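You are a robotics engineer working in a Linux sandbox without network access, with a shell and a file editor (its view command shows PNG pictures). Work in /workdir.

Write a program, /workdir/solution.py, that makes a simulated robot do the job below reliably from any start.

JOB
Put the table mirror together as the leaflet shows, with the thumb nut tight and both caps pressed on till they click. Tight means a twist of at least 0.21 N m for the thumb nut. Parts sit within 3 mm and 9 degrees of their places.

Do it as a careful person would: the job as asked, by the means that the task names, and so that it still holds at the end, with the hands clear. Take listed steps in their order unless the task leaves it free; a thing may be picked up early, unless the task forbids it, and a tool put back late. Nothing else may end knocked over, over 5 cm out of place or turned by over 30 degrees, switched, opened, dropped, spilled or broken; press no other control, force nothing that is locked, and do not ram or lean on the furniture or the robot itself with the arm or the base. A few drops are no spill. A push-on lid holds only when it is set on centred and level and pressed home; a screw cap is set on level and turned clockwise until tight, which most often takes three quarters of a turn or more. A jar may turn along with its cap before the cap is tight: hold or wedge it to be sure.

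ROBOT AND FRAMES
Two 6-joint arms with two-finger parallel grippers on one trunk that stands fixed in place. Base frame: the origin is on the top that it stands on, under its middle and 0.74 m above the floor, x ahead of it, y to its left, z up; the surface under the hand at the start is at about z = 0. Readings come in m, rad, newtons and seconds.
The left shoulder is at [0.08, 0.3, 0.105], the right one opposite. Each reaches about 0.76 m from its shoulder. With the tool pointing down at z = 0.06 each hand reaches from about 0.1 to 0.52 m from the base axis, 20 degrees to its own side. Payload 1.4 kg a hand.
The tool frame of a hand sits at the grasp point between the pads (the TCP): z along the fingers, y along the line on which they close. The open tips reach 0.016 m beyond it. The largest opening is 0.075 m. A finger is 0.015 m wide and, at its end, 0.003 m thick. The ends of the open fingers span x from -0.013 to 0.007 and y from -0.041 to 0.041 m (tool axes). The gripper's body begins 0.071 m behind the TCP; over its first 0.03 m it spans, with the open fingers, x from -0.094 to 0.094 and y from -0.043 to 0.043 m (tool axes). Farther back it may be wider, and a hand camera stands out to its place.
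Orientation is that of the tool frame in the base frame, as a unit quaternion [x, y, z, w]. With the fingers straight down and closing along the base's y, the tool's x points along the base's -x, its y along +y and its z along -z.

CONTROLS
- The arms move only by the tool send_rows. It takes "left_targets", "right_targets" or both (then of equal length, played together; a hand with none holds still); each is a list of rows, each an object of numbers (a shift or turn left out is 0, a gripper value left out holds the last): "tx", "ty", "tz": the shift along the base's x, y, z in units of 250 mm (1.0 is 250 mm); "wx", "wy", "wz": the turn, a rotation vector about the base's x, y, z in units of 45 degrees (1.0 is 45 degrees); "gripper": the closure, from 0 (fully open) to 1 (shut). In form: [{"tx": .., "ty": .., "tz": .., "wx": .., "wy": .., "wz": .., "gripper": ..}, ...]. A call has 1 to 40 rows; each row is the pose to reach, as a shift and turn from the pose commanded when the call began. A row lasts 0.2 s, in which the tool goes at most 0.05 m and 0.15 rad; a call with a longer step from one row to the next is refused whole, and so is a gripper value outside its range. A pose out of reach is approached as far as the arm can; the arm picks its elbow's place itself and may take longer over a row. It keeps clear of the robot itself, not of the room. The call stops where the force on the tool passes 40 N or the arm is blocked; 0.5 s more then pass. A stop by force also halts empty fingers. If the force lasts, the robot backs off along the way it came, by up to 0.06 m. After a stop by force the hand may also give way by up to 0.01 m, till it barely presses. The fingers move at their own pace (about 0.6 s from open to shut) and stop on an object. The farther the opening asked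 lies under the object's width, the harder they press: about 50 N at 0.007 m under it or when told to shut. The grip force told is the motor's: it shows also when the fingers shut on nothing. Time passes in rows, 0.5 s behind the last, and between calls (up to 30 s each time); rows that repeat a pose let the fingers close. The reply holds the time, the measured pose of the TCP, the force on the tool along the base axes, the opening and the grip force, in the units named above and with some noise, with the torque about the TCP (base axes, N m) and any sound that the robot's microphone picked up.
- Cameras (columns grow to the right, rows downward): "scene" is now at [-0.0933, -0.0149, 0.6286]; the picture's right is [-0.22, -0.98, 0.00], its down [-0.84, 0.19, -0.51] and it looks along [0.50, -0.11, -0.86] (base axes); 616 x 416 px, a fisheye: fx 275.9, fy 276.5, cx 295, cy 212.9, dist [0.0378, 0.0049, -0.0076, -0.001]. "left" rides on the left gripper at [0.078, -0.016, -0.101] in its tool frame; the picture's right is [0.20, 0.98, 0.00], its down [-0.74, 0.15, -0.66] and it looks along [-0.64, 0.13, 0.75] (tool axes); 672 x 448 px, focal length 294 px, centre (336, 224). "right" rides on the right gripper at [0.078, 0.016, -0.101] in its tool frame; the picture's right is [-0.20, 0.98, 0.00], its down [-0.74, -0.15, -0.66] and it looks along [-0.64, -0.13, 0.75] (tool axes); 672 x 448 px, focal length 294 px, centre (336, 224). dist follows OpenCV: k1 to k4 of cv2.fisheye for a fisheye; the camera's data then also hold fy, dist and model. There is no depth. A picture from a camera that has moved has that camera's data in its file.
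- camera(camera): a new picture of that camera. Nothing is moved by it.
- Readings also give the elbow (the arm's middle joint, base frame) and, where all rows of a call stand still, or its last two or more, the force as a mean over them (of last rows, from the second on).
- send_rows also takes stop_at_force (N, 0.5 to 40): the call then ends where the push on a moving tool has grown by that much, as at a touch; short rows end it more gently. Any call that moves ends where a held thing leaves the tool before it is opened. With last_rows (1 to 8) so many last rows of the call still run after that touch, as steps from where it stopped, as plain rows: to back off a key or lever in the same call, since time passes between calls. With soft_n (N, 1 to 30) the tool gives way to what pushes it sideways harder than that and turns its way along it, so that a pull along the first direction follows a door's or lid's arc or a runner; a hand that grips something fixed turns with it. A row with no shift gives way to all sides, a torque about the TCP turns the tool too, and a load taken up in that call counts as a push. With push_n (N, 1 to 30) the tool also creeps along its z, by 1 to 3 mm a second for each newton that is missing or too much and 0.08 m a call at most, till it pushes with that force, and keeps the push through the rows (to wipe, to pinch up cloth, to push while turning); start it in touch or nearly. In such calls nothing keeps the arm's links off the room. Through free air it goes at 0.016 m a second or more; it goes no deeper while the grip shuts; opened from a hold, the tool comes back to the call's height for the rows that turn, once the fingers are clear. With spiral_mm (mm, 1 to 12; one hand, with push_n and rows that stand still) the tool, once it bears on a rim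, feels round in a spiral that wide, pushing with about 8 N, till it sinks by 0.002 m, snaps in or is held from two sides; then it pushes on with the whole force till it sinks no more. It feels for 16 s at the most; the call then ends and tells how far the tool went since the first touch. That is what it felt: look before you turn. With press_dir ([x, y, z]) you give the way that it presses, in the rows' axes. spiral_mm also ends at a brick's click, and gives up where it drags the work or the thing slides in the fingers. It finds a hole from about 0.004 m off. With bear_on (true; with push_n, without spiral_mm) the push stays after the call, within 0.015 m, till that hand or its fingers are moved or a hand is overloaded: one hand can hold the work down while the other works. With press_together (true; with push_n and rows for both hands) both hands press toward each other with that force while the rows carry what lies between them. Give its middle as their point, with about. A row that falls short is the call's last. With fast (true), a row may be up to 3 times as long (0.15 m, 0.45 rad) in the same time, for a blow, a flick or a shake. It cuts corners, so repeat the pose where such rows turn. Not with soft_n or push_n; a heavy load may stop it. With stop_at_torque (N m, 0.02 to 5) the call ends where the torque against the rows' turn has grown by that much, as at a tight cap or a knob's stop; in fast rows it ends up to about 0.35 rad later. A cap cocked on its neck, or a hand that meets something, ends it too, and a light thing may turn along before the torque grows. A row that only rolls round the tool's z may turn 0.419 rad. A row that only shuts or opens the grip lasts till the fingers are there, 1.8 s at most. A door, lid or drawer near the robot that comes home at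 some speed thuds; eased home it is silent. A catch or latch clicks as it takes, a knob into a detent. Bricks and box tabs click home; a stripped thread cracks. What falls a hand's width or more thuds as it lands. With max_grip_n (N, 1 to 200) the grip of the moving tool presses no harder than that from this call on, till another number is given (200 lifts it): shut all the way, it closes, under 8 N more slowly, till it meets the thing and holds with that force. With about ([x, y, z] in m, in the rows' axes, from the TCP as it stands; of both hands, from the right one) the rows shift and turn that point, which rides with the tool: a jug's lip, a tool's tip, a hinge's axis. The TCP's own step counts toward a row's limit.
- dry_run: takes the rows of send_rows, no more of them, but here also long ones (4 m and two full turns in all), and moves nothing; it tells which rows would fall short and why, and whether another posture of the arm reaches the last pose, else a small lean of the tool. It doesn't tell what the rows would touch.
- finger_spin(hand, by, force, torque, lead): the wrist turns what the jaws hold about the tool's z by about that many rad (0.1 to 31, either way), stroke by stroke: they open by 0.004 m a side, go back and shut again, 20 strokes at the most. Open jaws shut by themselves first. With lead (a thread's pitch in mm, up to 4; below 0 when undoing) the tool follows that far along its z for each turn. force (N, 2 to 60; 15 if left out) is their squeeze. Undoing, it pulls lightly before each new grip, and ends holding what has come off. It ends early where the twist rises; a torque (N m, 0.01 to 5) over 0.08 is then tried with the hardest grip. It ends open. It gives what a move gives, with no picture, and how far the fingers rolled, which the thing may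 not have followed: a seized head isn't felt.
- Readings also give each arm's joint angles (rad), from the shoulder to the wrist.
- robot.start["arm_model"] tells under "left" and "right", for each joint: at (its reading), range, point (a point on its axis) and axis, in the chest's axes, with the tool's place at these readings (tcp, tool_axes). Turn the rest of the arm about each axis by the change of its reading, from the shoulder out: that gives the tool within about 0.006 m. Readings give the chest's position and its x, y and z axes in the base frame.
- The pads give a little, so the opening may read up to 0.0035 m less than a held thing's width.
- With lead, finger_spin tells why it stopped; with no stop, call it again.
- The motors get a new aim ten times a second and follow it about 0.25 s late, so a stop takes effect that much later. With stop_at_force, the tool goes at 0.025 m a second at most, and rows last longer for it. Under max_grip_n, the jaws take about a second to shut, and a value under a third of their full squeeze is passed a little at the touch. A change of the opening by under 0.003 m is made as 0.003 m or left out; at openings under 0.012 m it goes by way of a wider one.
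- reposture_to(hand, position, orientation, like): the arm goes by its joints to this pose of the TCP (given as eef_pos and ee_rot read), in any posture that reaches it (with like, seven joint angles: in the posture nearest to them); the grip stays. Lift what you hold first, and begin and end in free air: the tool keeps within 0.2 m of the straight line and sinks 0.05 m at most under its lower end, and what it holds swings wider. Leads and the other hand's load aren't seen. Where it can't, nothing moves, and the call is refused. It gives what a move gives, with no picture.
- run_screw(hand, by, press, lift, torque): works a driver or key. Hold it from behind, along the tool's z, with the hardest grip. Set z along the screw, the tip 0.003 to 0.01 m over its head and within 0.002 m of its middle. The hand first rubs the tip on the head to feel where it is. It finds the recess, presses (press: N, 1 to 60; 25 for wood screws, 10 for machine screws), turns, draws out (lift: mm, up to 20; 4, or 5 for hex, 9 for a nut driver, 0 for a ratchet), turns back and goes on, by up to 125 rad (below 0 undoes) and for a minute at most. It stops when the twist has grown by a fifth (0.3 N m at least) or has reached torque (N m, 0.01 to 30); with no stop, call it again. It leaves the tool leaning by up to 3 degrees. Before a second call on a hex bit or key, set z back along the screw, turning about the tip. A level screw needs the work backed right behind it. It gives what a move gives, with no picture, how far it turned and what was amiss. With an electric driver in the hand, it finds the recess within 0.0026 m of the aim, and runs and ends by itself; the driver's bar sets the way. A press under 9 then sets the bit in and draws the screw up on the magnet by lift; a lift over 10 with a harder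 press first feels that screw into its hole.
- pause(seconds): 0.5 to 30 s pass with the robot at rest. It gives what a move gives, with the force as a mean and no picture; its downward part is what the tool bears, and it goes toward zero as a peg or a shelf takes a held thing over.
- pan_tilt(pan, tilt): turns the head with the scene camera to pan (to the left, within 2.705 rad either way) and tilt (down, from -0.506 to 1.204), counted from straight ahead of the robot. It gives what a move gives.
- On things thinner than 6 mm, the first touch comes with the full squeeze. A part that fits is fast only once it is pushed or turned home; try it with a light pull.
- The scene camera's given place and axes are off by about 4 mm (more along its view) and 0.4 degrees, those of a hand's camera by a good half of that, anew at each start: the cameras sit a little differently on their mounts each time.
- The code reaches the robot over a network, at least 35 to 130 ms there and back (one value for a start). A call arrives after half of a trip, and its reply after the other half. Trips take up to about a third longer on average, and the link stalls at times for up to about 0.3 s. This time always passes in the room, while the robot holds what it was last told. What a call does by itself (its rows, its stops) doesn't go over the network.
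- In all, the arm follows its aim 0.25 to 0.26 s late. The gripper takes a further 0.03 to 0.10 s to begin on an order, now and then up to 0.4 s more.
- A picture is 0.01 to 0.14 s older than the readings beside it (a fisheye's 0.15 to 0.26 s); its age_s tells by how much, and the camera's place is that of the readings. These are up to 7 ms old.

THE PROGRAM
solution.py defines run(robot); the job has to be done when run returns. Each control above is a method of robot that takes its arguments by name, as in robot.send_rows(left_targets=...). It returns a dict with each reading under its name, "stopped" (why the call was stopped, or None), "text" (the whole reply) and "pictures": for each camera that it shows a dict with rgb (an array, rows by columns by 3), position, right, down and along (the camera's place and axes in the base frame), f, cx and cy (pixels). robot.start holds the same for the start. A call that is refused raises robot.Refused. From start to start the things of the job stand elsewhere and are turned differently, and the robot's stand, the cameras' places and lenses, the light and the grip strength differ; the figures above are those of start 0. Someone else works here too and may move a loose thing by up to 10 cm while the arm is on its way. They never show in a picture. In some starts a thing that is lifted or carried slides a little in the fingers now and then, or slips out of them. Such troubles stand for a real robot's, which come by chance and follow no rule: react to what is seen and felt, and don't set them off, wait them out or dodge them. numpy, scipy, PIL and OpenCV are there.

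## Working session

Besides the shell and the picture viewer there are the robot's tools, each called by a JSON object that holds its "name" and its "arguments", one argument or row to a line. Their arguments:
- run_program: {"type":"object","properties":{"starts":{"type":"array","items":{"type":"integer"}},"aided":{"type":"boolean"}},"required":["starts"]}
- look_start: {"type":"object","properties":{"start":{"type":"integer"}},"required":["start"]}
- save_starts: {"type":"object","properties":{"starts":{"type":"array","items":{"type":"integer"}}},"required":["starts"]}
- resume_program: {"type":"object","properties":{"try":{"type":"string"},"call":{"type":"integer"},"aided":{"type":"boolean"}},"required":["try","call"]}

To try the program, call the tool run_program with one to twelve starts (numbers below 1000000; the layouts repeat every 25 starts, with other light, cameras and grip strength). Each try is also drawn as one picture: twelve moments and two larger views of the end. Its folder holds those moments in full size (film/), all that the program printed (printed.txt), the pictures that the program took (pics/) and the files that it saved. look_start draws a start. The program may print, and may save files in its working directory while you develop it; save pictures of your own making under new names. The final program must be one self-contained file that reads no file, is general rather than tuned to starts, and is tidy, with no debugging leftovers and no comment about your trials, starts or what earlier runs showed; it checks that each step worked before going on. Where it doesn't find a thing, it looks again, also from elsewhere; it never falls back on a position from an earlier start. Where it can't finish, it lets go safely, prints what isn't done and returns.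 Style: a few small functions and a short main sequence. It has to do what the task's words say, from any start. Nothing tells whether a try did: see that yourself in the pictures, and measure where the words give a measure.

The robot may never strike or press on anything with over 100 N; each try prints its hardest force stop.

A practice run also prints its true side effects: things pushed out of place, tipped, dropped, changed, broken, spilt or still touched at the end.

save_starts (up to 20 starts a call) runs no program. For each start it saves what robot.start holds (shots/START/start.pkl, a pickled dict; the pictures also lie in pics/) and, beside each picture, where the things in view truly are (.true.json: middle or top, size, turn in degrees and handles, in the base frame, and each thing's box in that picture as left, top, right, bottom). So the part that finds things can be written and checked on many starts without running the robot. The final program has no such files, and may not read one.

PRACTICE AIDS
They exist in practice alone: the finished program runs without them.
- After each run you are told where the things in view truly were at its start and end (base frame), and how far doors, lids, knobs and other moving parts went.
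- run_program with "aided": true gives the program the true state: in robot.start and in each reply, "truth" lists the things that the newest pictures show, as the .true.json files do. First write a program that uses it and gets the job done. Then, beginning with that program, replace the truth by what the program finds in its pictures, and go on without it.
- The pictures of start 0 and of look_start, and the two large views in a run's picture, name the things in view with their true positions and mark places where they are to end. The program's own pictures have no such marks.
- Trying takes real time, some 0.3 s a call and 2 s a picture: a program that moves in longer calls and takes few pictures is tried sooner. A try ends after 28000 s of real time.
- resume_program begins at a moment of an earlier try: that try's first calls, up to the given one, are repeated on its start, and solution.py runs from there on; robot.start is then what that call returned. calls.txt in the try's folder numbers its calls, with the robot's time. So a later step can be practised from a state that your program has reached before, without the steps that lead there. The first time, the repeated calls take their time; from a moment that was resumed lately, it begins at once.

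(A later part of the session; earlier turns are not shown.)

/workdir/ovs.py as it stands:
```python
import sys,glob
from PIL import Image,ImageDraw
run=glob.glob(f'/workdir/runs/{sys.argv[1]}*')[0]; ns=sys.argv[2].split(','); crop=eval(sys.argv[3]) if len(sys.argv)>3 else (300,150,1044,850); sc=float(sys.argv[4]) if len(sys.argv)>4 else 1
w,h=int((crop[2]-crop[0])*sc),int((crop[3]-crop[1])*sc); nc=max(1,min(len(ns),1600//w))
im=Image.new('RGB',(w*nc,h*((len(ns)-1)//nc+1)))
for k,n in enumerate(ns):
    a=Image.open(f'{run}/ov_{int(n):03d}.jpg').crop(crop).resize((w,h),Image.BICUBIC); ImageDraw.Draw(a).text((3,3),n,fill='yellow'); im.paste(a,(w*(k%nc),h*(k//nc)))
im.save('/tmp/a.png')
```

View /tmp/a.png

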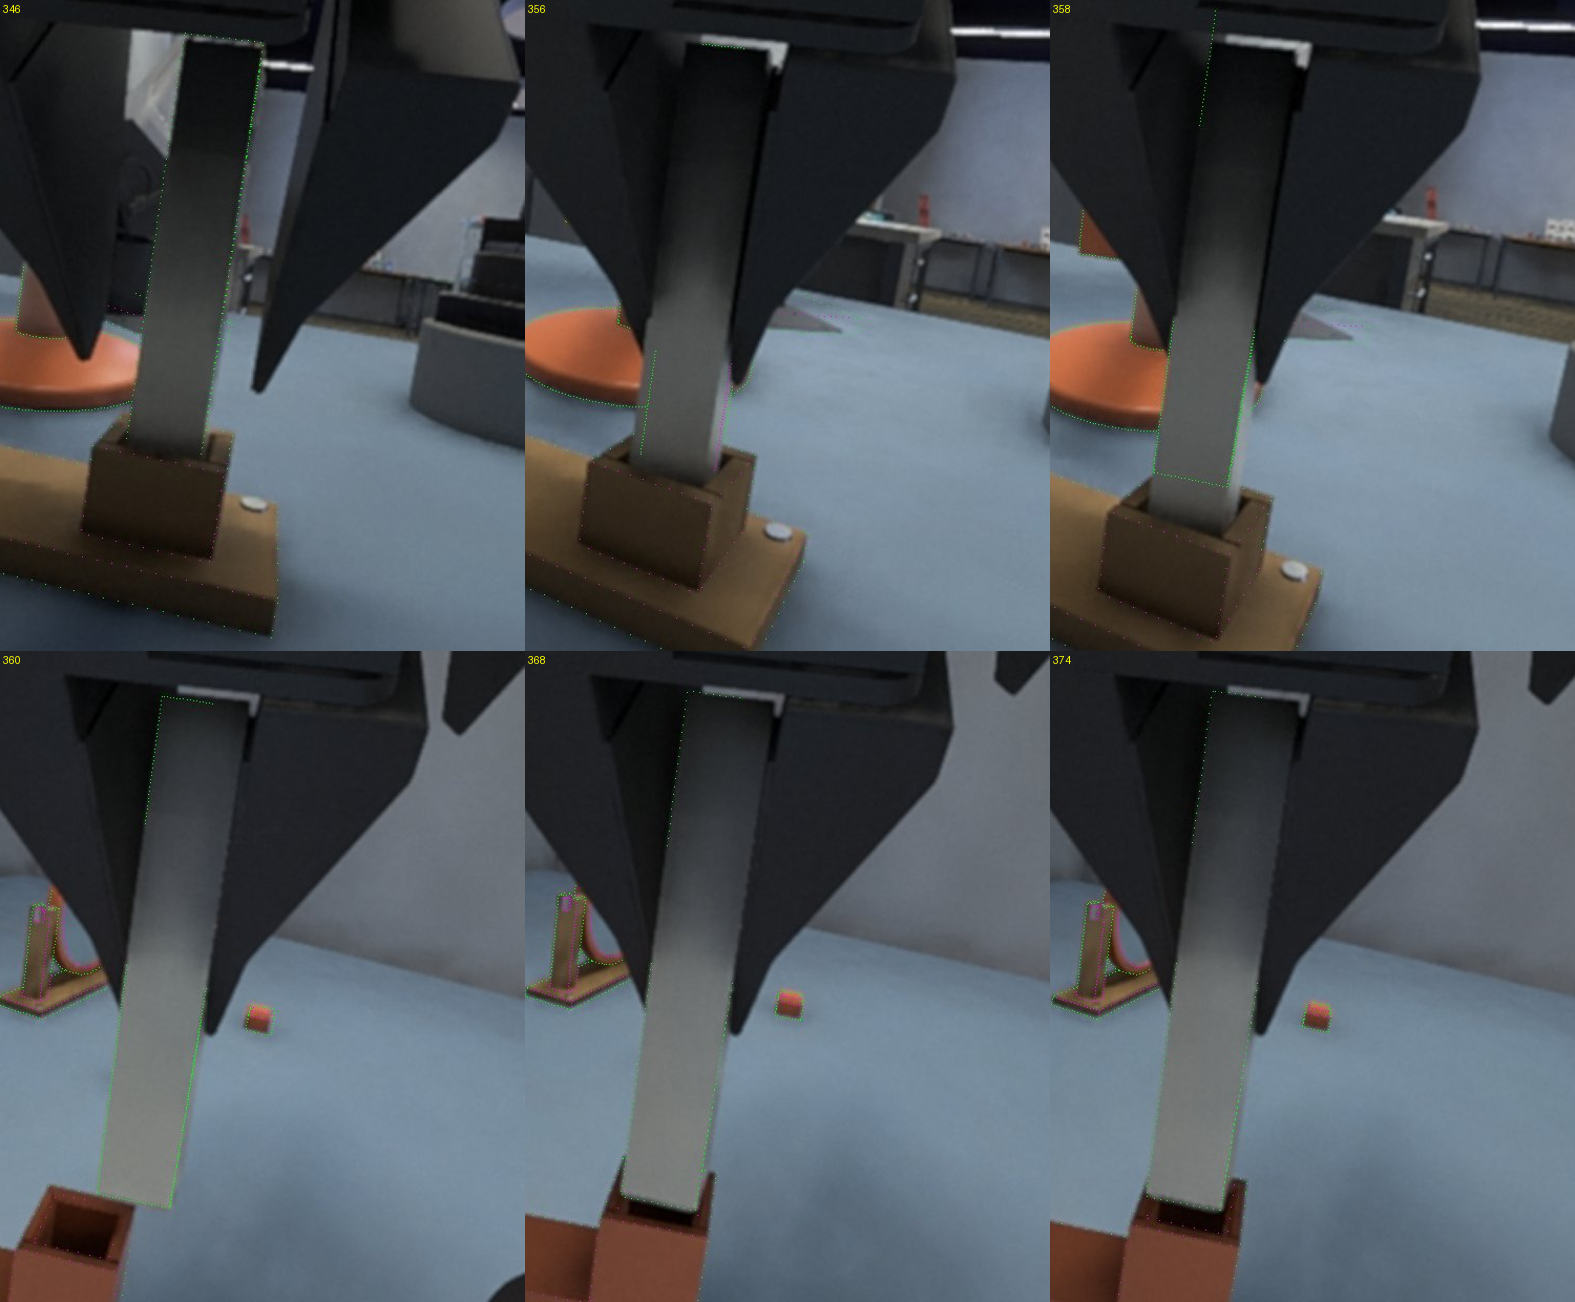

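```bash
cd /workdir; grep -v "^\[[0-9]*\] \(lower\|stroke\|nut \|guess\)" runs/024_start5/printed.txt | cut -c1-150 | sed -n 1,400p | awk 'NR<60 || NR>150'; tail -5 runs/024_start5/calls.txt; grep -c camera runs/024_start5/calls.txt
```

```text
[9] look l hant 0.89/185
[17] look r hant 0.90/190
[17] CHECKPOINT foot
[18] look s foo 1.00/92 rac 0.81/130 hol 0.83/73 cro 0.86/91 col 0.80/35 cap1 0.74/39 cap2 0.76/39 nut 0.81/27
[19] look l foo 1.00/36 hol 0.87/107 pos1 0.69/163 pos2 0.79/103
[20] look r rac 0.75/128 mir 0.91/114
[22] look r foo 0.96/108 rac 0.96/80 mir 0.99/119 nut 0.70/72 cap1 0.85/92 cap2 0.85/99
[25] look l foo 1.00/66 hol 0.88/83 pos2 0.91/68 pos1 0.88/86 col 0.95/106
[27] look l cro 0.83/121 hol 0.89/107 pos1 0.67/157 pos2 0.79/123
[30] look r rac 0.87/156 mir 0.83/117 cap1 0.88/81 nut 0.76/64
[31] site [140.   0.   0.  -0.  -0. -90.]
[31] pick foot left 12 1.4038165269331984
[33] look l foo 0.97/135 hol 0.82/71 pos2 0.90/108 pos1 0.87/71 col 0.79/157 cap2 0.88/119
[36] look l foo 0.84/127 !pos2 0.52/29 hol 0.70/79 col 0.65/205 cap2 0.87/147
[36] steer left [-1.  -1.2 -4.   0.2  0.3  0.2]
[38] look l foo 0.81/127 !pos2 0.56/27 hol 0.71/79 col 0.69/208 cap2 0.89/148
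[38] steer left [ 0.1 -0.3 -1.7  0.2  0.   0.2]
[40] look l foo 0.82/125 hol 0.77/72 col 0.67/106 cap2 0.87/150
[40] steer left [0.3 0.2 0.8 0.2 0.  0. ]
[42] look l foo 0.81/191 col 0.75/107 cap2 0.90/150
[44] look l foo 0.81/190 col 0.68/108 cap2 0.89/149
[44] in hand [-0.5  0.1 -1.  -0.   0.4  0. ]
[46] look l foo 0.94/192 cap2 0.78/107 cap1 0.84/84
[46] steer foot [-2.1 -1.1  7.6 -0.2  1.1  0.2]
[48] look l foo 0.78/191 cap2 0.87/112 cap1 0.86/80
[48] steer foot [ 0.9  1.7 -2.8  0.1 -0.1  0.2]
[50] look l foo 0.79/191 cap2 0.85/112 cap1 0.86/89
[50] steer foot [-1.9  0.5 -2.  -0.2  0.4  0.2]
[57] look l foo 0.90/198 cap2 0.75/96
[57] CHECKPOINT column
[60] look s foo 0.97/109 rac 0.79/130 hol 0.76/76 cro 0.85/89 pos2 0.69/46 !pos1 0.62/45 mir 0.77/85 col 0.81/36 cap2 0.74/39 nut 0.89/28 cap1 0.74/38
[60] in place? column [320.1  38.7 -16.   -0.1  -0.   -4.2]
[60] pick column left 1 1.6125001067443145
[62] look l hol 0.98/19 rac 0.90/33 col 0.95/175
[64] look l rac 0.95/27 col 0.93/173
[67] look l col 0.89/212
[67] steer left [ 1.2  0.1 -1.2 -0.1  0.3  0.1]
[69] look l col 0.91/109
[69] steer left [ 0.9  0.1  2.2 -0.1 -0.1 -0.1]
[71] look l col 0.90/211
[71] steer left [ 0.5  0.2 -1.2  0.1  0.   0.1]
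[73] look l col 0.83/128
[75] look l col 0.92/129
[75] in hand [-1.  -0.1  1.7  0.   0.2  0.1]
[77] look l foo 1.00/111 col 0.73/128 nut 0.74/65 cap1 0.77/64
[77] steer column [ 1.3 -0.1 14.1 -0.8  0.3  0.6]
[79] look l foo 1.00/112 col 0.74/129 nut 0.68/65 cap1 0.78/64
[79] steer column [ 1.3 -0.1 -0.4 -0.  -0.4  0.4]
[81] look l foo 1.00/113 col 0.74/129 !nut 0.66/65 cap1 0.83/66
[81] steer column [ 0.3 -0.3 -1.6 -0.1  0.  -0.2]
[96] look l foo 0.91/151 col 0.94/111 nut 0.70/72 cap1 0.71/52
[96] sunk [ 0.2  0.2  0.6  0.4 -0.4 -0.2]
[99] look l foo 0.98/144 col 0.95/152 !nut 0.66/64 cap1 0.77/40
[99] in place? column [ 0.   0.4  0.3 -0.1  0.1 -1.5]
done: column
[99] CHECKPOINT crossbar
[101] look s foo 0.98/109 rac 0.78/128 hol 0.77/75 cro 0.87/89 pos2 0.69/47 !pos1 0.60/46 mir 0.76/85 col 0.89/38 cap2 0.77/39 nut 0.88/28 cap1 0.72/3
[101] in place? crossbar [-381.7   69.3  -65.6    0.1    0.    70.8]
[101] pick crossbar left 1 1.134425195256675
[291] look l pos1 0.88/107 hol 0.92/115 !pos2 0.44/29 cap2 0.85/104
[291] in hand [-0.2 -0.  -0.1 -0.4 -0.7  0.1]
[293] look l cro 0.74/61 pos1 0.89/108 cap1 0.81/112
[293] steer post 1 [ 2.4 -0.3  6.2 -0.5 -0.7 -0.5]
[295] look l cro 0.77/56 pos1 0.88/108 cap1 0.83/115
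[295] steer post 1 [-1.5 -2.4  1.8 -0.2  0.4  0.3]
[297] look l cro 0.73/60 pos1 0.83/108 cap1 0.82/114
[297] steer post 1 [ 1.  -0.9 -0.3  0.1 -0.1  0.3]
[299] look l !cro 0.67/59 pos1 0.86/107 cap1 0.82/114 cro 0.78/58
[299] steer post 1 [ 0.5 -0.1  1.1 -0.8  0.6  0.2]
[307] look l cro 0.67/78 pos1 0.87/117 nut 0.98/54 cap1 0.79/120
[307] sunk [ 0.4  0.4  1.2  0.1  0.6 -0.6]
[310] look l cro 0.78/126 foo 1.00/59 pos1 0.74/153 nut 0.91/154 cap1 0.80/97
[310] in place? post 1 [-0.   0.3  0.3 -1.3  0.1  3. ]
done: post 1
[310] CHECKPOINT post2
[312] look s foo 0.85/92 rac 0.79/130 !cro 0.60/126 !pos1 0.51/44 hol 0.72/83 pos2 0.71/47 mir 0.76/85 !nut 0.67/36 cap2 0.71/35 cap1 0.76/38
[312] in place? post 2 [ 123.2 -244.   -77.4    1.6    1.     3.7]
[312] pick post 2 left 2 1.3448114691720288
[314] look l hol 0.91/121 pos2 0.79/119 cap2 0.87/110
[317] look l hol 0.95/84 pos2 0.85/171 cro 0.80/140 cap2 0.83/83 !nut 0.47/42
[317] steer left [-1.2  0.  -1.2  0.1 -0.  -0.1]
[319] look l hol 0.91/120 pos2 0.78/173 cro 0.82/134 cap2 0.87/82 !col 0.54/97 !nut 0.55/42
[319] steer left [-0.4 -0.2 -0.7  0.1  0.  -0.1]
[321] look l hol 0.89/119 pos2 0.90/124 cro 0.84/134 cap2 0.89/81 !col 0.52/97 !nut 0.43/43
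[323] look l hol 0.97/100 pos2 0.86/108 cro 0.81/130 cap2 0.75/141 nut 0.71/46
[323] in hand [ 0.1  0.   0.8 -0.3 -0.7  0. ]
[325] look l pos2 0.89/110 foo 0.90/239 cro 0.79/124 col 0.77/41 nut 0.85/34
[325] steer post 2 [ 1.1  0.5  7.7 -0.2 -0.5  0.9]
[327] look l pos2 0.91/107 foo 0.93/244 cro 0.68/123 col 0.79/42 nut 0.80/32
[327] steer post 2 [ 0.1  0.3 -0.4 -0.2  0.2 -0.1]
[335] look l pos2 0.86/119 foo 0.97/245 cro 0.74/97 col 0.76/44 cap2 0.94/52 nut 0.82/21
[335] sunk [ 0.2 -0.1  1.9 -0.3 -0.2 -0.2]
[338] look l pos2 0.74/115 foo 0.89/198 !cro 0.62/112 !pos1 0.64/131 !col 0.56/37 cap2 0.91/140 !nut 0.72/29
[338] in place? post 2 [ 0.  -0.1  0.4 -0.5 -0.1 -1. ]
done: post 2
[338] CHECKPOINT mirror
[340] look s foo 0.83/91 rac 0.78/131 cro 0.69/111 !pos1 0.48/44 !pos2 0.63/43 hol 0.71/87 mir 0.77/85 !nut 0.68/36 !cap2 0.66/30 cap1 0.76/38
[342] look r rac 0.94/117 mir 0.91/28 cap2 0.92/149 cap1 0.84/124
[343] in place? mirror [-217.8 -274.4  -81.7    0.6   -0.     4.1]
[343] pick mirror right 3 1.7789710065431312
[345] look r rac 0.85/135 mir 0.74/161 pos1 0.91/77 cap1 0.91/75
[348] look r rac 0.81/136 !mir 0.63/155 pos1 0.96/26 cap1 0.90/82 mir 0.87/155
[348] steer right [ 0.8 -1.7  1.  -0.2 -0.6  0.7]
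[350] look r rac 0.88/142 mir 0.88/157 pos1 0.97/34 cap1 0.89/81
[350] steer right [ 2.1 -1.1  2.5 -0.4 -0.3  0.1]
[352] look r rac 0.81/132 mir 0.88/153 pos1 0.94/35 cap1 0.88/80
[352] steer right [ 0.1  0.6 -0.7  0.1 -0.   0.1]
[354] look r rac 0.80/117 mir 0.91/96 pos1 0.94/34 cap1 0.89/80
[356] look r rac 0.89/103 mir 0.84/97 pos1 0.96/50 cap1 0.86/82
[356] in hand [ 0.1  0.1  0.7  0.   0.2 -0.1]
[358] look r mir 0.79/100 pos1 0.75/78 foo 0.98/23 cro 0.99/90 pos2 0.98/109 nut 0.95/44
[358] steer mirror [-1.   0.1  0.2 -0.6  2.2  0.3]
[360] look r pos1 0.82/77 mir 0.86/99 foo 1.00/16 cro 0.98/87 pos2 0.94/127 nut 0.90/36
[360] steer mirror [-0.4 -1.   0.6 -0.1 -0.3 -0. ]
[362] look r pos1 0.85/79 mir 0.88/100 foo 0.94/16 cro 0.97/88 pos2 0.96/129 nut 0.94/37
[362] steer mirror [-0.5 -0.8  0.7  0.  -0.2 -0.3]
[364] look r pos1 0.81/88 mir 0.86/101 foo 1.00/17 cro 1.00/86 pos2 0.93/121 nut 0.92/39
[364] steer mirror [-1.5  0.   0.4  0.  -0.  -0.3]
[366] look r pos1 0.87/82 mir 0.77/99 foo 0.98/16 cro 0.99/86 pos2 0.96/113 nut 0.94/33
[366] steer mirror [-0.   1.1  1.5  0.2 -0.4  0.4]
[368] look r pos1 0.87/77 mir 0.89/101 foo 1.00/13 cro 0.99/86 pos2 0.95/122 nut 0.95/32
[368] steer mirror [ 1.3 -0.   1.5  0.  -0.5  0. ]
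[370] look r pos1 0.83/86 mir 0.86/99 foo 0.84/20 cro 1.00/88 pos2 0.91/116 nut 0.93/40
[370] steer mirror [-0.3 -0.1 -0.9 -0.2  0.4  0. ]
[378] look r pos1 0.88/86 mir 0.74/91 foo 1.00/24 cro 0.93/88 pos2 0.99/84 nut 0.80/56 col 0.84/16
[378] sunk [-0.6  0.4  2.5  0.3 -0.5  0.2]
[381] look r pos1 0.77/139 mir 0.88/181 cro 0.79/100 pos2 0.87/127 !nut 0.65/29 cap2 0.85/27
[381] in place? mirror [ 0.3  3.6  0.6  2.3 -1.3 -2.8]
[381] TROUBLE the mirror does not sit right
trouble: the mirror does not sit right
[383] look s foo 0.86/67 rac 0.81/167 cro 0.76/104 !pos1 0.55/37 !pos2 0.49/41 !mir 0.46/110 hol 0.69/87 !cap2 0.66/29 cap1 0.76/38
[385] look r hol 0.80/120 cap2 0.88/111
[386] in place? mirror [ 0.3  3.6  0.6  2.3 -1.3 -2.8]
[386] pick mirror right 8 1.3885176165313
[388] look r pos1 0.91/82 foo 0.88/16 !mir 0.35/164 cro 0.81/90 pos2 0.88/129 !nut 0.54/56 mir 0.74/166
[391] look r pos1 0.70/90 foo 0.83/23 !mir 0.31/149 !cro 0.36/87 !pos2 0.33/133 !nut 0.53/82 !mir 0.52/177 mir 0.71/113
[391] steer right [ 8.5 -2.1 -8.6  9.1 -1.7  2.6]
[393] look r !pos1 0.61/72 mir 0.70/158 cro 1.00/61 !pos2 0.71/28 nut 0.87/43
[393] steer right [-2.  -0.5  1.4 -0.3 -0.8 -0.3]
[395] look r pos1 0.82/80 !mir 0.60/159 foo 1.00/25 cro 0.93/97 nut 0.87/51 mir 0.78/167
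[395] steer right [-0.9  2.1  2.2 -4.8 -1.5 -2.3]
[397] look r !pos1 0.44/80 !mir 0.22/162 foo 0.82/34 !cro 0.50/61 pos2 0.76/146 !nut 0.63/71 !mir 0.52/168 !mir 0.58/143
[397] TROUBLE the mirror is not where it should be
trouble: the mirror is not where it should be
[397] TROUBLE no free way for the right arm
[400] look s foo 0.90/63 rac 0.81/168 cro 0.73/116 !pos1 0.55/39 !pos2 0.52/36 mir 0.81/113 hol 0.71/87 nut 0.94/15 !cap2 0.66/30 cap1 0.76/38
[402] look r !mir 0.28/90 foo 0.73/124 cro 0.86/129 hol 0.83/79 col 0.98/55 nut 0.91/56 cap2 0.85/88 !mir 0.27/91 mir 0.67/74
[404] look r pos2 0.86/43 cap2 0.92/120
[405] in place? mirror [  6.3  -1.1  -5.3   4.  -10.2  -0.3]
[405] pick mirror left 8 1.410985635802466
[407] look l pos2 0.80/135 cro 0.78/96 !mir 0.21/148 nut 0.85/43 mir 0.73/146
[409] look l pos2 0.76/118 cro 0.83/84 mir 0.73/153 nut 0.96/23
[412] look l pos2 0.73/121 cro 0.89/66 !mir 0.59/141 pos1 0.75/68 nut 0.89/37 cap1 0.86/86 mir 0.69/140
[412] steer left [ 1.  -0.2 -0.4 -0.3  0.2 -0.3]
[414] look l pos2 0.78/116 cro 0.89/70 mir 0.65/142 !pos1 0.63/84 nut 0.94/35 cap1 0.88/89
[414] steer left [-0.7  0.9  0.2 -0.2 -0.4  0.1]
[416] look l !pos2 0.07/117 cro 0.92/66 mir 0.70/191 !pos1 0.63/134 nut 0.94/34 cap1 0.85/91
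[418] look l pos2 0.87/86 mir 0.73/117 cro 0.92/76
[418] in hand [-0.1 -0.3 -0.6  0.2  2.2 -0.3]
[420] look l !pos2 0.56/71 mir 0.78/123 cro 0.99/91 pos1 0.65/127
[420] steer mirror [-1.8  1.1  7.9  0.2  8.  -0.4]
[422] look l pos2 0.74/141 mir 0.70/122 cro 0.95/72 !pos1 0.59/135
[422] steer mirror [-1.7 -1.  -2.1 -0.2  1.   0.6]
[424] look l pos2 0.73/136 mir 0.76/115 cro 0.98/61 !pos1 0.41/138
[424] steer mirror [-0.3  0.9 -1.2 -0.2  0.   0.1]
[426] look l pos2 0.74/138 mir 0.66/121 cro 0.94/57 pos1 0.64/133
[426] steer mirror [-0.1 -1.5  0.8  0.3  0.  -0.4]
[428] look l pos2 0.77/134 mir 0.73/117 cro 0.97/56 !pos1 0.41/139
[428] steer mirror [-0.   0.4  0.4 -0.   0.2  0.2]
[436] look l pos2 0.82/100 cro 0.96/65 mir 0.71/106 pos1 0.75/139 nut 0.91/25 cap1 0.86/95
[436] sunk [ 2.2 -0.9  3.4  0.5 -0.2 -0.5]
[438] look l pos2 0.73/129 mir 0.82/116 cro 0.96/40 !pos1 0.62/143 cap1 0.82/87
[438] steer mirror [ 1.7 -0.4  1.1  0.5 -0.2 -0.9]
[440] look l pos2 0.71/134 mir 0.83/117 cro 0.94/45 !pos1 0.62/146
[440] steer mirror [ 0.3  0.1 -0.1 -0.2  0.3  0.2]
[444] look l pos2 0.84/134 mir 0.86/123 cro 0.94/34 pos1 0.71/148 cap1 0.83/76
[444] sunk [ 5.5  1.  22.4  0.6 -0.8  0.5]
[446] look l pos2 0.73/125 mir 0.85/124 cro 0.93/30 pos1 0.71/147 cap1 0.84/70
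[446] steer mirror [ 6.1  0.5  1.2  0.5 -0.7  0.1]
[448] look l pos2 0.75/135 mir 0.81/113 cro 0.97/47 !pos1 0.62/157
[448] steer mirror [-0.   2.  -1.6  0.2  0.3  0.3]
[450] look l pos2 0.79/136 mir 0.85/117 cro 0.96/41 pos1 0.73/142
[450] steer mirror [-0.1  0.3  1.3  0.2 -0.1  0. ]
[458] look l pos2 0.73/102 cro 0.95/63 mir 0.75/106 pos1 0.84/74 nut 0.80/20 cap1 0.84/98
[458] sunk [ 1.  -1.7  3.6  0.5 -0.8 -0.8]
[460] look l pos2 0.86/139 mir 0.75/124 cro 0.99/39 !pos1 0.63/65
[460] steer mirror [ 1.6 -3.5  0.2  0.1 -0.5 -0.8]
[462] look l pos2 0.82/132 mir 0.84/114 cro 0.93/44 !pos1 0.64/144
[462] steer mirror [-0.9  0.1 -0.3 -0.  -0.1 -0. ]
[464] look l pos2 0.78/135 mir 0.84/114 cro 0.98/46 !pos1 0.59/144
[464] steer mirror [-0.5  0.4 -0.8  0.2  0.3  0.2]
[472] look l pos2 0.65/103 cro 0.95/63 mir 0.76/105 pos1 0.89/68 nut 0.86/21 cap1 0.83/97
[472] sunk [ 1.6 -2.   2.3  0.2 -0.4 -1.1]
[473] TROUBLE the mirror does not go into its place
trouble: the mirror does not go into its place
[475] look s foo 0.81/92 rac 0.80/168 cro 0.69/114 !pos1 0.44/42 !pos2 0.60/44 mir 0.99/77 hol 0.73/87 !nut 0.68/36 !cap2 0.69/29 cap1 0.74/38
[477] look r rac 0.96/127 cap2 0.92/145 cap1 0.88/121
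[478] in place? mirror [302.5 -71.3  52.2  15.5  15.8 -86.7]
[480] look l pos2 0.79/120 mir 0.85/114 cro 1.00/53 !pos1 0.58/161
[480] steer mirror [-7.2  2.7  2.  -1.2  2.2  0.7]
[482] look l pos2 0.83/137 mir 0.82/119 cro 0.98/46 pos1 0.72/144
[482] steer mirror [ 0.7  0.7 -2.  -0.2  0.6  0.6]
[484] look l pos2 0.81/136 mir 0.82/116 cro 0.98/38 !pos1 0.62/144
[484] steer mirror [ 0.5  0.9 -0.5 -0.2 -0.3  0.1]
[486] look l pos2 0.78/134 mir 0.83/116 cro 0.97/34 pos1 0.70/143
[486] steer mirror [ 0.3  0.9  2.3  0.3 -0.5 -0.2]
[488] look l pos2 0.79/137 mir 0.83/118 cro 0.99/46 pos1 0.69/140
[488] steer mirror [-0.7 -0.  -1.1 -0.   0.5  0.1]
[496] look l pos2 0.86/100 cro 0.90/61 mir 0.72/105 !pos1 0.50/142 nut 0.94/16 cap1 0.83/97
[496] sunk [ 2.6  0.2  4.2  0.1 -1.5  0.3]
[498] look l pos2 0.85/134 mir 0.88/121 cro 1.00/26 pos1 0.71/146 cap1 0.82/66
[498] steer mirror [ 2.3 -0.4  1.1  0.3 -1.8  0.3]
[500] look l pos2 0.82/133 mir 0.86/117 cro 0.99/42 pos1 0.72/143
[500] steer mirror [-0.9  0.4  0.3 -0.   0.1  0.3]
[502] look l pos2 0.74/134 mir 0.86/114 cro 0.97/41 pos1 0.78/144
[502] steer mirror [ 0.1  0.7 -1.6  0.2  0.1  0. ]
[504] look l pos2 0.80/134 mir 0.88/119 cro 0.98/39 pos1 0.70/143
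[504] steer mirror [ 0.8  0.2  0.5 -0.3  0.   0.2]
[506] look l pos2 0.75/132 mir 0.85/118 cro 0.97/34 pos1 0.75/144
[506] steer mirror [ 0.5  0.   2.3  0.2 -0.3 -0. ]
[508] look l pos2 0.76/132 mir 0.87/117 cro 0.96/37 pos1 0.66/143
[508] steer mirror [ 0.5  0.3  1.   0.2 -0.1 -0.1]
[516] look l pos2 0.88/96 cro 0.95/60 mir 0.73/105 !pos1 0.32/141 nut 0.78/23 cap1 0.86/96
[516] sunk [ 1.2  0.6  3.3  0.5 -1.   0.6]
[518] look l pos2 0.74/142 mir 0.77/122 cro 0.97/40 pos1 0.69/139
[518] steer mirror [ 1.1 -1.4  0.1  0.2 -0.8 -0.3]
[520] look l pos2 0.79/138 mir 0.83/118 cro 0.97/45 pos1 0.68/141
[520] steer mirror [ 0.3  0.2 -0.1  0.1 -0.1  0.1]
[528] look l pos2 0.83/105 cro 0.98/60 mir 0.69/209 !pos1 0.37/139 nut 0.91/26 cap1 0.85/96
[528] sunk [ 1.4  0.3  2.   0.2 -0.4  0.3]
[531] look l pos2 0.93/148 !cro 0.56/43 mir 0.69/138 !pos1 0.61/85
[531] in place? mirror [ 0.3 -0.3  0.5 -0.1  0.9 -0.3]
done: mirror
[531] CHECKPOINT cap1
[533] look s foo 0.78/67 rac 0.81/168 cro 0.83/95 !pos1 0.36/34 !pos2 0.45/32 !mir 0.62/112 hol 0.71/88 !cap2 0.70/30 cap1 0.72/39
[535] look r hol 0.76/119 cap2 0.88/108
[536] in place? cap 1 [ 191.3  -35.  -170.4    1.8    0.3  -42.5]
[536] pick cap 1 right 5 2.3621870392553017
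[538] look r rac 0.95/113 cap1 0.85/149
[541] look r rac 0.92/76 cap1 0.84/158
[541] steer right [-0.5 -0.6 -1.3 -0.   0.2  0. ]
[543] look r rac 0.92/74 cap1 0.82/153
[543] steer right [-2.9  0.7 -0.5  0.2 -0.3  0.1]
[545] look r rac 0.93/74 cap1 0.82/151
[545] steer right [ 0.2  0.8  0.  -0.2  0.1  0.1]
[547] look r rac 0.94/83 cap1 0.85/115
[549] look r rac 0.95/86 cap1 0.86/116
[549] in hand [-0.5 -0.  -0.4  0.1  0.3  0. ]
[551] look r pos1 0.72/141 foo 0.99/110 cro 0.80/115 mir 0.69/140 cap1 0.75/116 col 0.77/30 nut 0.85/30
[551] steer cap 1 [ 1.8  1.2  9.1 -1.2 -0.3  0.2]
[553] look r pos1 0.79/106 foo 1.00/118 cro 0.82/176 mir 0.70/137 cap1 0.80/115 !pos2 0.63/36 col 0.79/41 nut 0.86/31
[553] steer cap 1 [-0.7  0.9 -1.2 -0.   0.3  0.3]
[555] look r pos1 0.81/109 foo 1.00/115 cro 0.74/175 mir 0.81/128 cap1 0.79/115 col 0.83/41 nut 0.88/30
[555] steer cap 1 [ 0.5  0.3 -0.3  0.1  0.2 -0.3]
[561] look r pos1 0.79/93 foo 0.99/123 cro 0.80/199 !mir 0.34/154 !pos2 0.52/35 cap1 0.75/119 !col 0.65/42 nut 0.83/30
[561] sunk [-0.  -0.2  2.4  1.1  0.1  0.1]
[564] look r !pos1 0.59/213 foo 0.98/108 cro 0.87/114 mir 0.82/190 pos2 0.75/55 cap1 0.84/148 col 0.93/29 nut 0.82/25
[564] in place? cap 1 [ 0.1  1.2  1.  -0.3  0.3 -0.6]
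[566] look r pos1 0.94/133 foo 0.93/43 cro 0.84/111 mir 0.78/131 pos2 0.80/63 cap1 0.77/167 col 0.94/20 nut 0.90/37
[566] steer right [-11.2   1.  -11.8  -0.2  -0.    0.4]
[568] look r pos1 0.80/91 foo 0.99/69 cro 0.68/146 !mir 0.64/67 !pos2 0.65/42 cap1 0.78/152 col 1.00/32 nut 0.90/34
[568] steer right [ 0.6 -0.3 -0.3 -0.1 -0.1 -0.5]
[570] press 6 [-0.5 -3.6  1.6  0.8 -0.  -0.4] [-0.5, 0.5, 6.5]
[571] press 10 [ 2.1 -3.3  1.9  0.8  0.7 -0. ] [1.3, 1.2, 10.1]
[572] press 14 [ 4.  -3.5  1.9  0.9  1.1  0.1] [0.9, 0.7, 13.9]
[573] send_rows   heard: snap
[573] press 18 [ 6.2 -3.6  2.9  1.   1.7  0.3] [0.1, 0.3, 16.7]
done: cap 1
[576] look r pos1 0.92/133 foo 0.97/39 cro 0.90/110 mir 0.81/130 pos2 0.84/62 cap1 0.76/176 col 1.00/18 nut 0.95/37
[576] CHECKPOINT cap2
[579] look s foo 0.93/66 rac 0.80/168 !cro 0.64/97 !pos2 0.52/36 !mir 0.51/112 hol 0.70/89 !cap1 0.54/55 !cap2 0.68/31
[581] look r hol 0.82/120 cap2 0.90/110
[582] in place? cap 2 [  43.4   43.2 -170.8   -0.3    0.2  -28.4]
[582] pick cap 2 left 5 2.23516417292007
[584] look l pos2 0.70/59 foo 0.80/165 cro 0.79/122 mir 0.90/71 !pos1 0.51/37 cap2 0.72/132 col 0.73/89 !nut 0.53/58
[587] look l foo 0.73/67 !cro 0.42/67 cap2 0.66/156 !mir 0.36/37 col 0.80/119 !nut 0.49/46
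[587] steer left [-1.1 -0.2 -1.4  0.   0.2  0.4]
[589] look l foo 0.76/64 !cro 0.53/61 !cap2 0.61/150 !mir 0.27/34 col 0.79/119 !nut 0.47/47 cap2 0.67/165
[589] steer left [-0.6 -0.4  0.7  0.8 -0.2  0.9]
[591] look l !foo 0.65/61 !cap2 0.64/116 col 0.82/119 !nut 0.44/28
[593] look l foo 0.75/88 cro 0.74/30 cap2 0.83/115 mir 0.92/23 col 0.81/124 !nut 0.46/37
[593] in hand [ 0.1  0.  -0.4 -0.1  1.5  0.1]
[595] look l pos2 0.89/125 foo 0.99/95 cro 0.67/192 !mir 0.25/141 cap2 0.76/117 !pos1 0.51/35 col 0.88/45 nut 0.83/37
[595] steer cap 2 [-0.8  1.2  5.7  0.7 -0.   0.2]
[597] look l pos2 0.92/115 foo 1.00/96 cro 0.77/191 !mir 0.24/133 cap2 0.76/117 !pos1 0.53/29 col 0.91/46 nut 0.88/37
[597] steer cap 2 [-0.1 -1.5  1.  -0.4  0.3  0.2]
[599] look l pos2 0.91/107 foo 1.00/102 cro 0.66/210 !mir 0.22/128 cap2 0.78/118 col 0.85/47 nut 0.80/36
[599] steer cap 2 [-0.9  0.8 -0.5  0.1  0.1 -0.1]
[601] look l pos2 0.82/112 foo 1.00/100 cro 0.78/183 !mir 0.31/117 cap2 0.74/118 pos1 0.85/40 col 0.69/46 nut 0.83/34
[601] steer cap 2 [ 2.6 -0.   0.3 -0.  -0.   0.4]
[603] look l pos2 0.90/113 foo 0.99/98 cro 0.79/197 !mir 0.20/117 cap2 0.77/118 col 0.77/46 nut 0.77/37
[603] steer cap 2 [ 0.  -1.1  0.6 -0.  -0.  -0.1]
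[605] look l pos2 0.89/109 foo 1.00/101 cro 0.70/211 !mir 0.15/140 cap2 0.70/118 col 0.85/48 nut 0.83/36
[605] steer cap 2 [-1.9  0.3 -0.5  0.   0.2 -0.2]
[607] look l pos2 0.89/114 foo 1.00/97 cro 0.85/201 !mir 0.30/123 cap2 0.76/118 col 0.83/46 nut 0.86/37
[607] steer cap 2 [-0.  -0.9  0.5 -0.2 -0.2  0.1]
[613] look l pos2 0.92/94 foo 1.00/103 cro 0.84/112 !mir 0.57/130 cap2 0.76/118 col 0.72/50 nut 0.85/37
[613] sunk [ 0.1 -0.6  1.8 -1.5 -1.3  0.4]
[616] look l pos2 0.85/145 foo 0.99/93 cro 0.84/204 !mir 0.35/170 pos1 0.89/38 cap2 0.75/148 !col 0.68/44 nut 0.83/31 !cap1 0.46/31
[616] in place? cap 2 [ 0.1  0.   1.6 -0.3  0.7  1.1]
[618] look l pos2 0.96/136 cro 0.92/80 !mir 0.59/106 pos1 0.87/48 cap2 0.70/144 nut 0.83/62 cap1 0.76/34
[618] steer left [ -9.1  -0.5 -11.7   0.3  -0.1   0.1]
[620] look l pos2 0.92/173 foo 1.00/15 cro 0.94/93 !mir 0.44/107 pos1 0.84/49 cap2 0.74/138 col 0.87/15 nut 0.87/66 cap1 0.77/35
[620] steer left [-0.8  0.3  1.3 -0.3  0.6  0.2]
[622] look l pos2 0.94/171 cro 0.94/87 !mir 0.55/106 pos1 0.91/48 cap2 0.73/145 nut 0.81/66 cap1 0.76/34
[622] steer left [-0.3  1.7 -0.5 -0.3 -0.4 -0.3]
[624] look l pos2 0.92/174 cro 0.91/99 !mir 0.48/106 pos1 0.89/48 cap2 0.72/134 col 0.89/13 nut 0.85/66 cap1 0.74/34
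[624] steer left [ 0.3 -0.9 -0.  -0.  -0.2 -0.1]
[626] press 6 [ 0.5 -0.5  1.8  0.3 -0.1  0.2] [0.1, -0.8, 6.7]
630 1160.3 s send_rows
631 1161.7 s send_rows
632 1161.9 s camera
633 1164.1 s send_rows
634 1168.8 s send_rows
203
```

```bash
cd /workdir; python ovs.py 024_start5 378,381,388,531,561,597 "(200,50,1200,850)" 0.53
```

```text
(no output)
```

View /tmp/a.png

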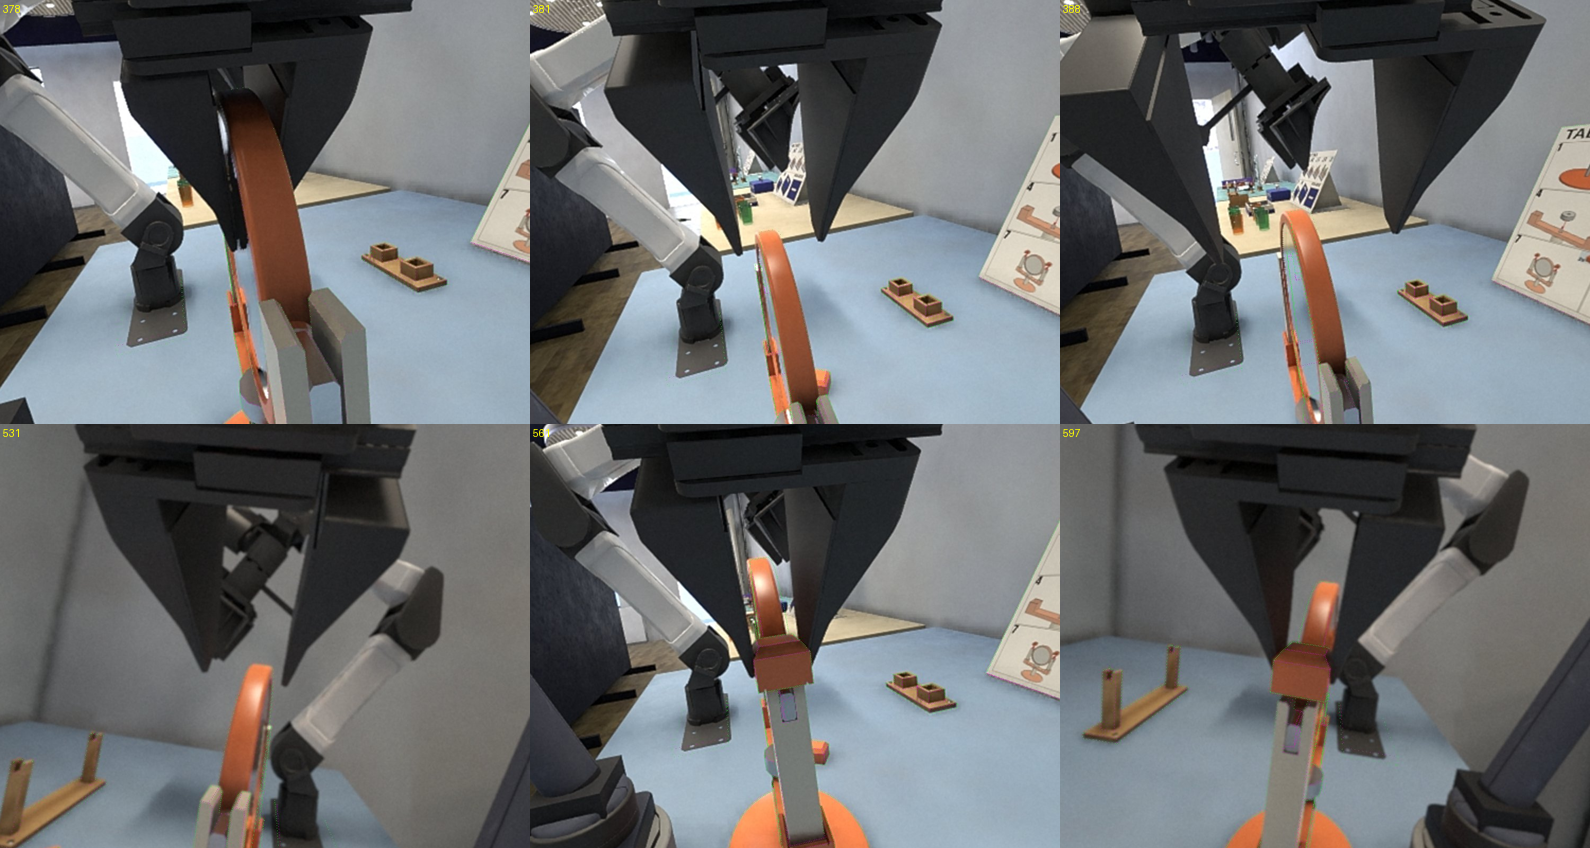

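```bash
cd /workdir; head -40 runs/024_start5/calls.txt; ls runs/024_start5/pics | head -8; ls runs/024_start5/pics | wc -l; python - <<'E'
import re
L=[l.split() for l in open('runs/024_start5/calls.txt') if re.match(r'\d',l)]
t=[float(l[1]) for l in L]; k=[l[3] for l in L]
import collections
d=collections.defaultdict(list)
for i in range(1,len(t)): d[(k[i-1],k[i])].append(t[i]-t[i-1])
for a,v in d.items(): print(a,len(v),round(sum(v)),round(sum(v)/len(v),2))
E
cat shots/0/pics/000_scene.true.json | head -50
```

```text
1 1.2 s pan_tilt
2 4.0 s send_rows
3 5.3 s send_rows
4 6.8 s send_rows
5 8.2 s send_rows
6 9.7 s send_rows
7 11.2 s send_rows
8 12.6 s send_rows
9 12.7 s camera
10 15.5 s send_rows
11 16.7 s send_rows
12 18.2 s send_rows
13 19.7 s send_rows
14 21.1 s send_rows
15 22.6 s send_rows
16 24.0 s send_rows
17 24.2 s camera
18 24.4 s camera
19 36.5 s camera
20 37.1 s camera
21 43.2 s send_rows
22 43.5 s camera
23 49.9 s send_rows
24 54.0 s send_rows
25 54.3 s camera
26 60.8 s send_rows
27 61.1 s camera
28 65.4 s send_rows
29 68.2 s send_rows
30 68.5 s camera
31 71.8 s send_rows
32 87.8 s send_rows
33 88.0 s camera
34 90.2 s send_rows
35 92.1 s send_rows
36 92.3 s camera
37 94.2 s send_rows
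38 94.3 s camera
39 96.1 s send_rows
40 96.2 s camera
000_left.json
000_left.png
000_right.json
000_right.png
000_scene.json
000_scene.png
011_left.json
011_left.png
412
('pan_tilt', 'send_rows') 1 3 2.8
('send_rows', 'send_rows') 229 484 2.11
('send_rows', 'camera') 200 35 0.17
('camera', 'send_rows') 200 633 3.16
('camera', 'camera') 3 13 4.3
{"time_s": 0.0, "things": [{"name": "mirror foot", "centre": [0.185, -0.196, 0.044], "size": [0.143, 0.11, 0.087], "yaw": -16.0, "tilt": 0, "foot_top_z": [0.0, 0.087], "box": [316, 209, 360, 261]}, {"name": "cream column", "centre": [0.365, -0.129, 0.025], "size": [0.026, 0.026, 0.05], "yaw": -31.0, "tilt": 0, "foot_top_z": [0.0, 0.05], "box": [292, 169, 301, 188]}, {"name": "crossbar", "centre": [0.136, 0.051, 0.016], "size": [0.183, 0.023, 0.032], "yaw": -50.0, "tilt": 0, "foot_top_z": [0.0, 0.032], "box": [210, 237, 273, 306]}, {"name": "forked post", "centre": [0.243, 0.035, 0.059], "size": [0.016, 0.016, 0.102], "yaw": -45.0, "tilt": 0, "foot_top_z": [0.008, 0.11], "box": [233, 207, 248, 233]}, {"name": "forked post", "centre": [0.289, -0.012, 0.059], "size": [0.016, 0.016, 0.102], "yaw": -45.0, "tilt": 0, "foot_top_z": [0.008, 0.11], "box": [250, 185, 263, 213]}, {"name": "round mirror", "centre": [0.591, -0.314, 0.08], "size": [0.174, 0.012, 0.135], "yaw": -45.0, "tilt": 0, "foot_top_z": [0.013, 0.148], "box": [322, 84, 344, 125]}, {"name": "thumb nut", "centre": [0.469, -0.347, 0.008], "size": [0.03, 0.03, 0.015], "yaw": -103.0, "tilt": 0, "foot_top_z": [0.0, 0.015], "box": [351, 140, 362, 150]}, {"name": "post cap", "centre": [0.487, -0.452, 0.009], "size": [0.023, 0.023, 0.018], "yaw": -33.0, "tilt": 0, "foot_top_z": [0.0, 0.018], "box": [378, 133, 387, 143]}, {"name": "post cap", "centre": [0.393, -0.305, 0.009], "size":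 [0.023, 0.023, 0.018], "yaw": -77.0, "tilt": 0, "foot_top_z": [0.0, 0.018], "box": [347, 160, 358, 170]}, {"name": "leaflet", "centre": [0.563, 0.046, 0.133], "size": [0.42, 0.193, 0.265], "yaw": -47.0, "tilt": 0, "foot_top_z": [0.0, 0.265], "box": [129, 38, 292, 206]}]}
```

```bash
cd /workdir; df -h . | tail -1; du -sh runs; cp -r src src_v2; cat t_site.py t_far.py x_search.py; python - <<'E'
import json
L=json.load(open('layouts.json'))
print(type(L)); k=list(L)[12] if isinstance(L,dict) else 12
for t in L[k]: print(t)
E
```

```text
/dev/vda        252G  2.6G   79G   4% /
1013M	runs
import sys,json
from core import *
exec(open('dev.py').read())
L=json.load(open('layouts.json'))
for s in eval(sys.argv[1]):
    st=pickle.load(open(f'shots/{s}/start.pkl','rb'))
    class R: start=st
    th=L[str(s)]
    names=[t['name'] for t in th]
    if 'leaflet' not in names: th.append(dict(name='leaflet',centre=[0.61,-0.1,0],yaw=-90))
    if 'thumb nut' not in names: th.append(dict(name='nut',centre=[0.45,-0.35,0],yaw=0))
    if names.count('post cap')<2: th.append(dict(name='cap',centre=[0.48,-0.2,0],yaw=0))
    w=World(R); from_truth(w,th); t=time.time(); poses=w.poses()
    picks={n:pick_efforts(w,n,poses) for n in ('foot',*SEATS)}
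    try: site=choose_site(w)
    except Trouble as e: print(s,e,{n:round(least(p),1) for n,p in picks.items()}); continue
    out=[]; t=time.time()-t; poses['foot']=site
    for step in SEATS:
        pk=pick_efforts(w,step,poses); se=seat_efforts(w,step,site@seat_on_foot(step),Room(w,poses)); c=se+pk; a,k=np.unravel_index(c.argmin(),c.shape); G=GRASPS[kind(step)][k,0]
        out.append(f"{step[:3]} {'LR'[a]}{np.degrees(np.arcsin(-G[2,0])):.0f} {pk[a,k]:.1f}+{se[a,k]:.1f}" if np.isfinite(c.min()) else f"{step[:3]} relay {least(pk):.1f}+{least(se):.1f}")
        poses[step]=site@seat_on_foot(step)
    print(s,f'{t:.0f}s',site[:2,3],f'{unframe(site)[5]/DEG:.0f}','stay' if np.allclose(site[:2,3],w.belief.pose('foot')[:2,3]) else 'move','|'.join(out),flush=True)
import sys,json
from core import *
exec(open('dev.py').read())
L=json.load(open('layouts.json'))
for s,name,gone in ((12,'nut',['column','crossbar','foot']),(14,'cap 2',['column','crossbar','foot','nut','mirror','post 1','post 2','cap 1'])):
    st=pickle.load(open(f'shots/{s}/start.pkl','rb'))
    class R: start=st
    w=World(R); from_truth(w,L[str(s)]); room=Room(w,w.poses(name,*gone)); P=w.belief.pose(name); print(s,unframe(P),[ (n,unframe(w.belief.pose(n))[[0,1,5]]) for n in('rack','leaflet')])
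    for side,arm in w.arms.items():
      for roll in (0,-15,15):
        print(side,'roll',roll)
        for pitch in (-35,20,30,35,40,45,50,55,60,70):
            yaws=np.arange(-180,180,7.5)*DEG
            T=frame(P[:3,3]+Z*0.013,np.outer(yaws,Z))@spin(np.pi-pitch*DEG,Y)@spin(roll*DEG,Z)@frame(-Z*0.008)
            q=arm.solve(T); ok=(arm.room_to_move(q)>0.04); fr=room.free(arm,q,0,(WIDTH[kind(name)]*MM,gape(name)),other=PARK)
            if ok.any() and pitch>0: print(f'{pitch:4d}',''.join('#' if f else ('x' if o else '.') for o,f in zip(ok,fr)))
def run(robot):
    watchdog(300); robot=Proxy(robot); w=World(robot); wake_up(w)
    try: search(w)
    except Trouble: pass
    import json; TO=truth_objs(json.load(open('/workdir/layouts.json'))[str(min(range(25),key=lambda s:0))]) if 0 else None
    checkpoint(w,'searched'); log('end',f'{time.time()-T00:.0f}s')
<class 'dict'>
{'name': 'mirror foot', 'centre': [0.433, -0.322, 0.044], 'size': [0.143, 0.11, 0.087], 'yaw': 78.0, 'tilt': 0, 'foot_top_z': [0.0, 0.087], 'box': [236, 89, 282, 125]}
{'name': 'cream column', 'centre': [0.122, -0.021, 0.025], 'size': [0.026, 0.026, 0.05], 'yaw': 166.0, 'tilt': 0, 'foot_top_z': [0.0, 0.05], 'box': [220, 235, 236, 252]}
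{'name': 'crossbar', 'centre': [0.386, 0.059, 0.016], 'size': [0.183, 0.023, 0.032], 'yaw': -62.0, 'tilt': 0, 'foot_top_z': [0.0, 0.032], 'box': [132, 157, 179, 220]}
{'name': 'forked post', 'centre': [0.243, 0.105, 0.059], 'size': [0.016, 0.016, 0.102], 'yaw': -45.0, 'tilt': 0, 'foot_top_z': [0.008, 0.11], 'box': [141, 220, 165, 240]}
{'name': 'forked post', 'centre': [0.289, 0.059, 0.059], 'size': [0.016, 0.016, 0.102], 'yaw': -45.0, 'tilt': 0, 'foot_top_z': [0.008, 0.11], 'box': [150, 193, 172, 215]}
{'name': 'round mirror', 'centre': [0.591, -0.243, 0.08], 'size': [0.174, 0.012, 0.135], 'yaw': -45.0, 'tilt': 0, 'foot_top_z': [0.013, 0.148], 'box': [194, 57, 220, 102]}
{'name': 'thumb nut', 'centre': [0.63, -0.192, 0.008], 'size': [0.03, 0.03, 0.015], 'yaw': -99.0, 'tilt': 0, 'foot_top_z': [0.0, 0.015], 'box': [190, 92, 198, 101]}
{'name': 'post cap', 'centre': [0.457, -0.163, 0.009], 'size': [0.023, 0.023, 0.018], 'yaw': 144.0, 'tilt': 0, 'foot_top_z': [0.0, 0.018], 'box': [206, 126, 216, 136]}
{'name': 'post cap', 'centre': [0.313, -0.084, 0.009], 'size': [0.023, 0.023, 0.018], 'yaw': 10.0, 'tilt': 0, 'foot_top_z': [0.0, 0.018], 'box': [205, 171, 218, 184]}
{'name': 'leaflet', 'centre': [0.577, 0.097, 0.133], 'size': [0.42, 0.193, 0.265], 'yaw': -45.0, 'tilt': 0, 'foot_top_z': [0.0, 0.265], 'box': [27, 32, 183, 221]}
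```

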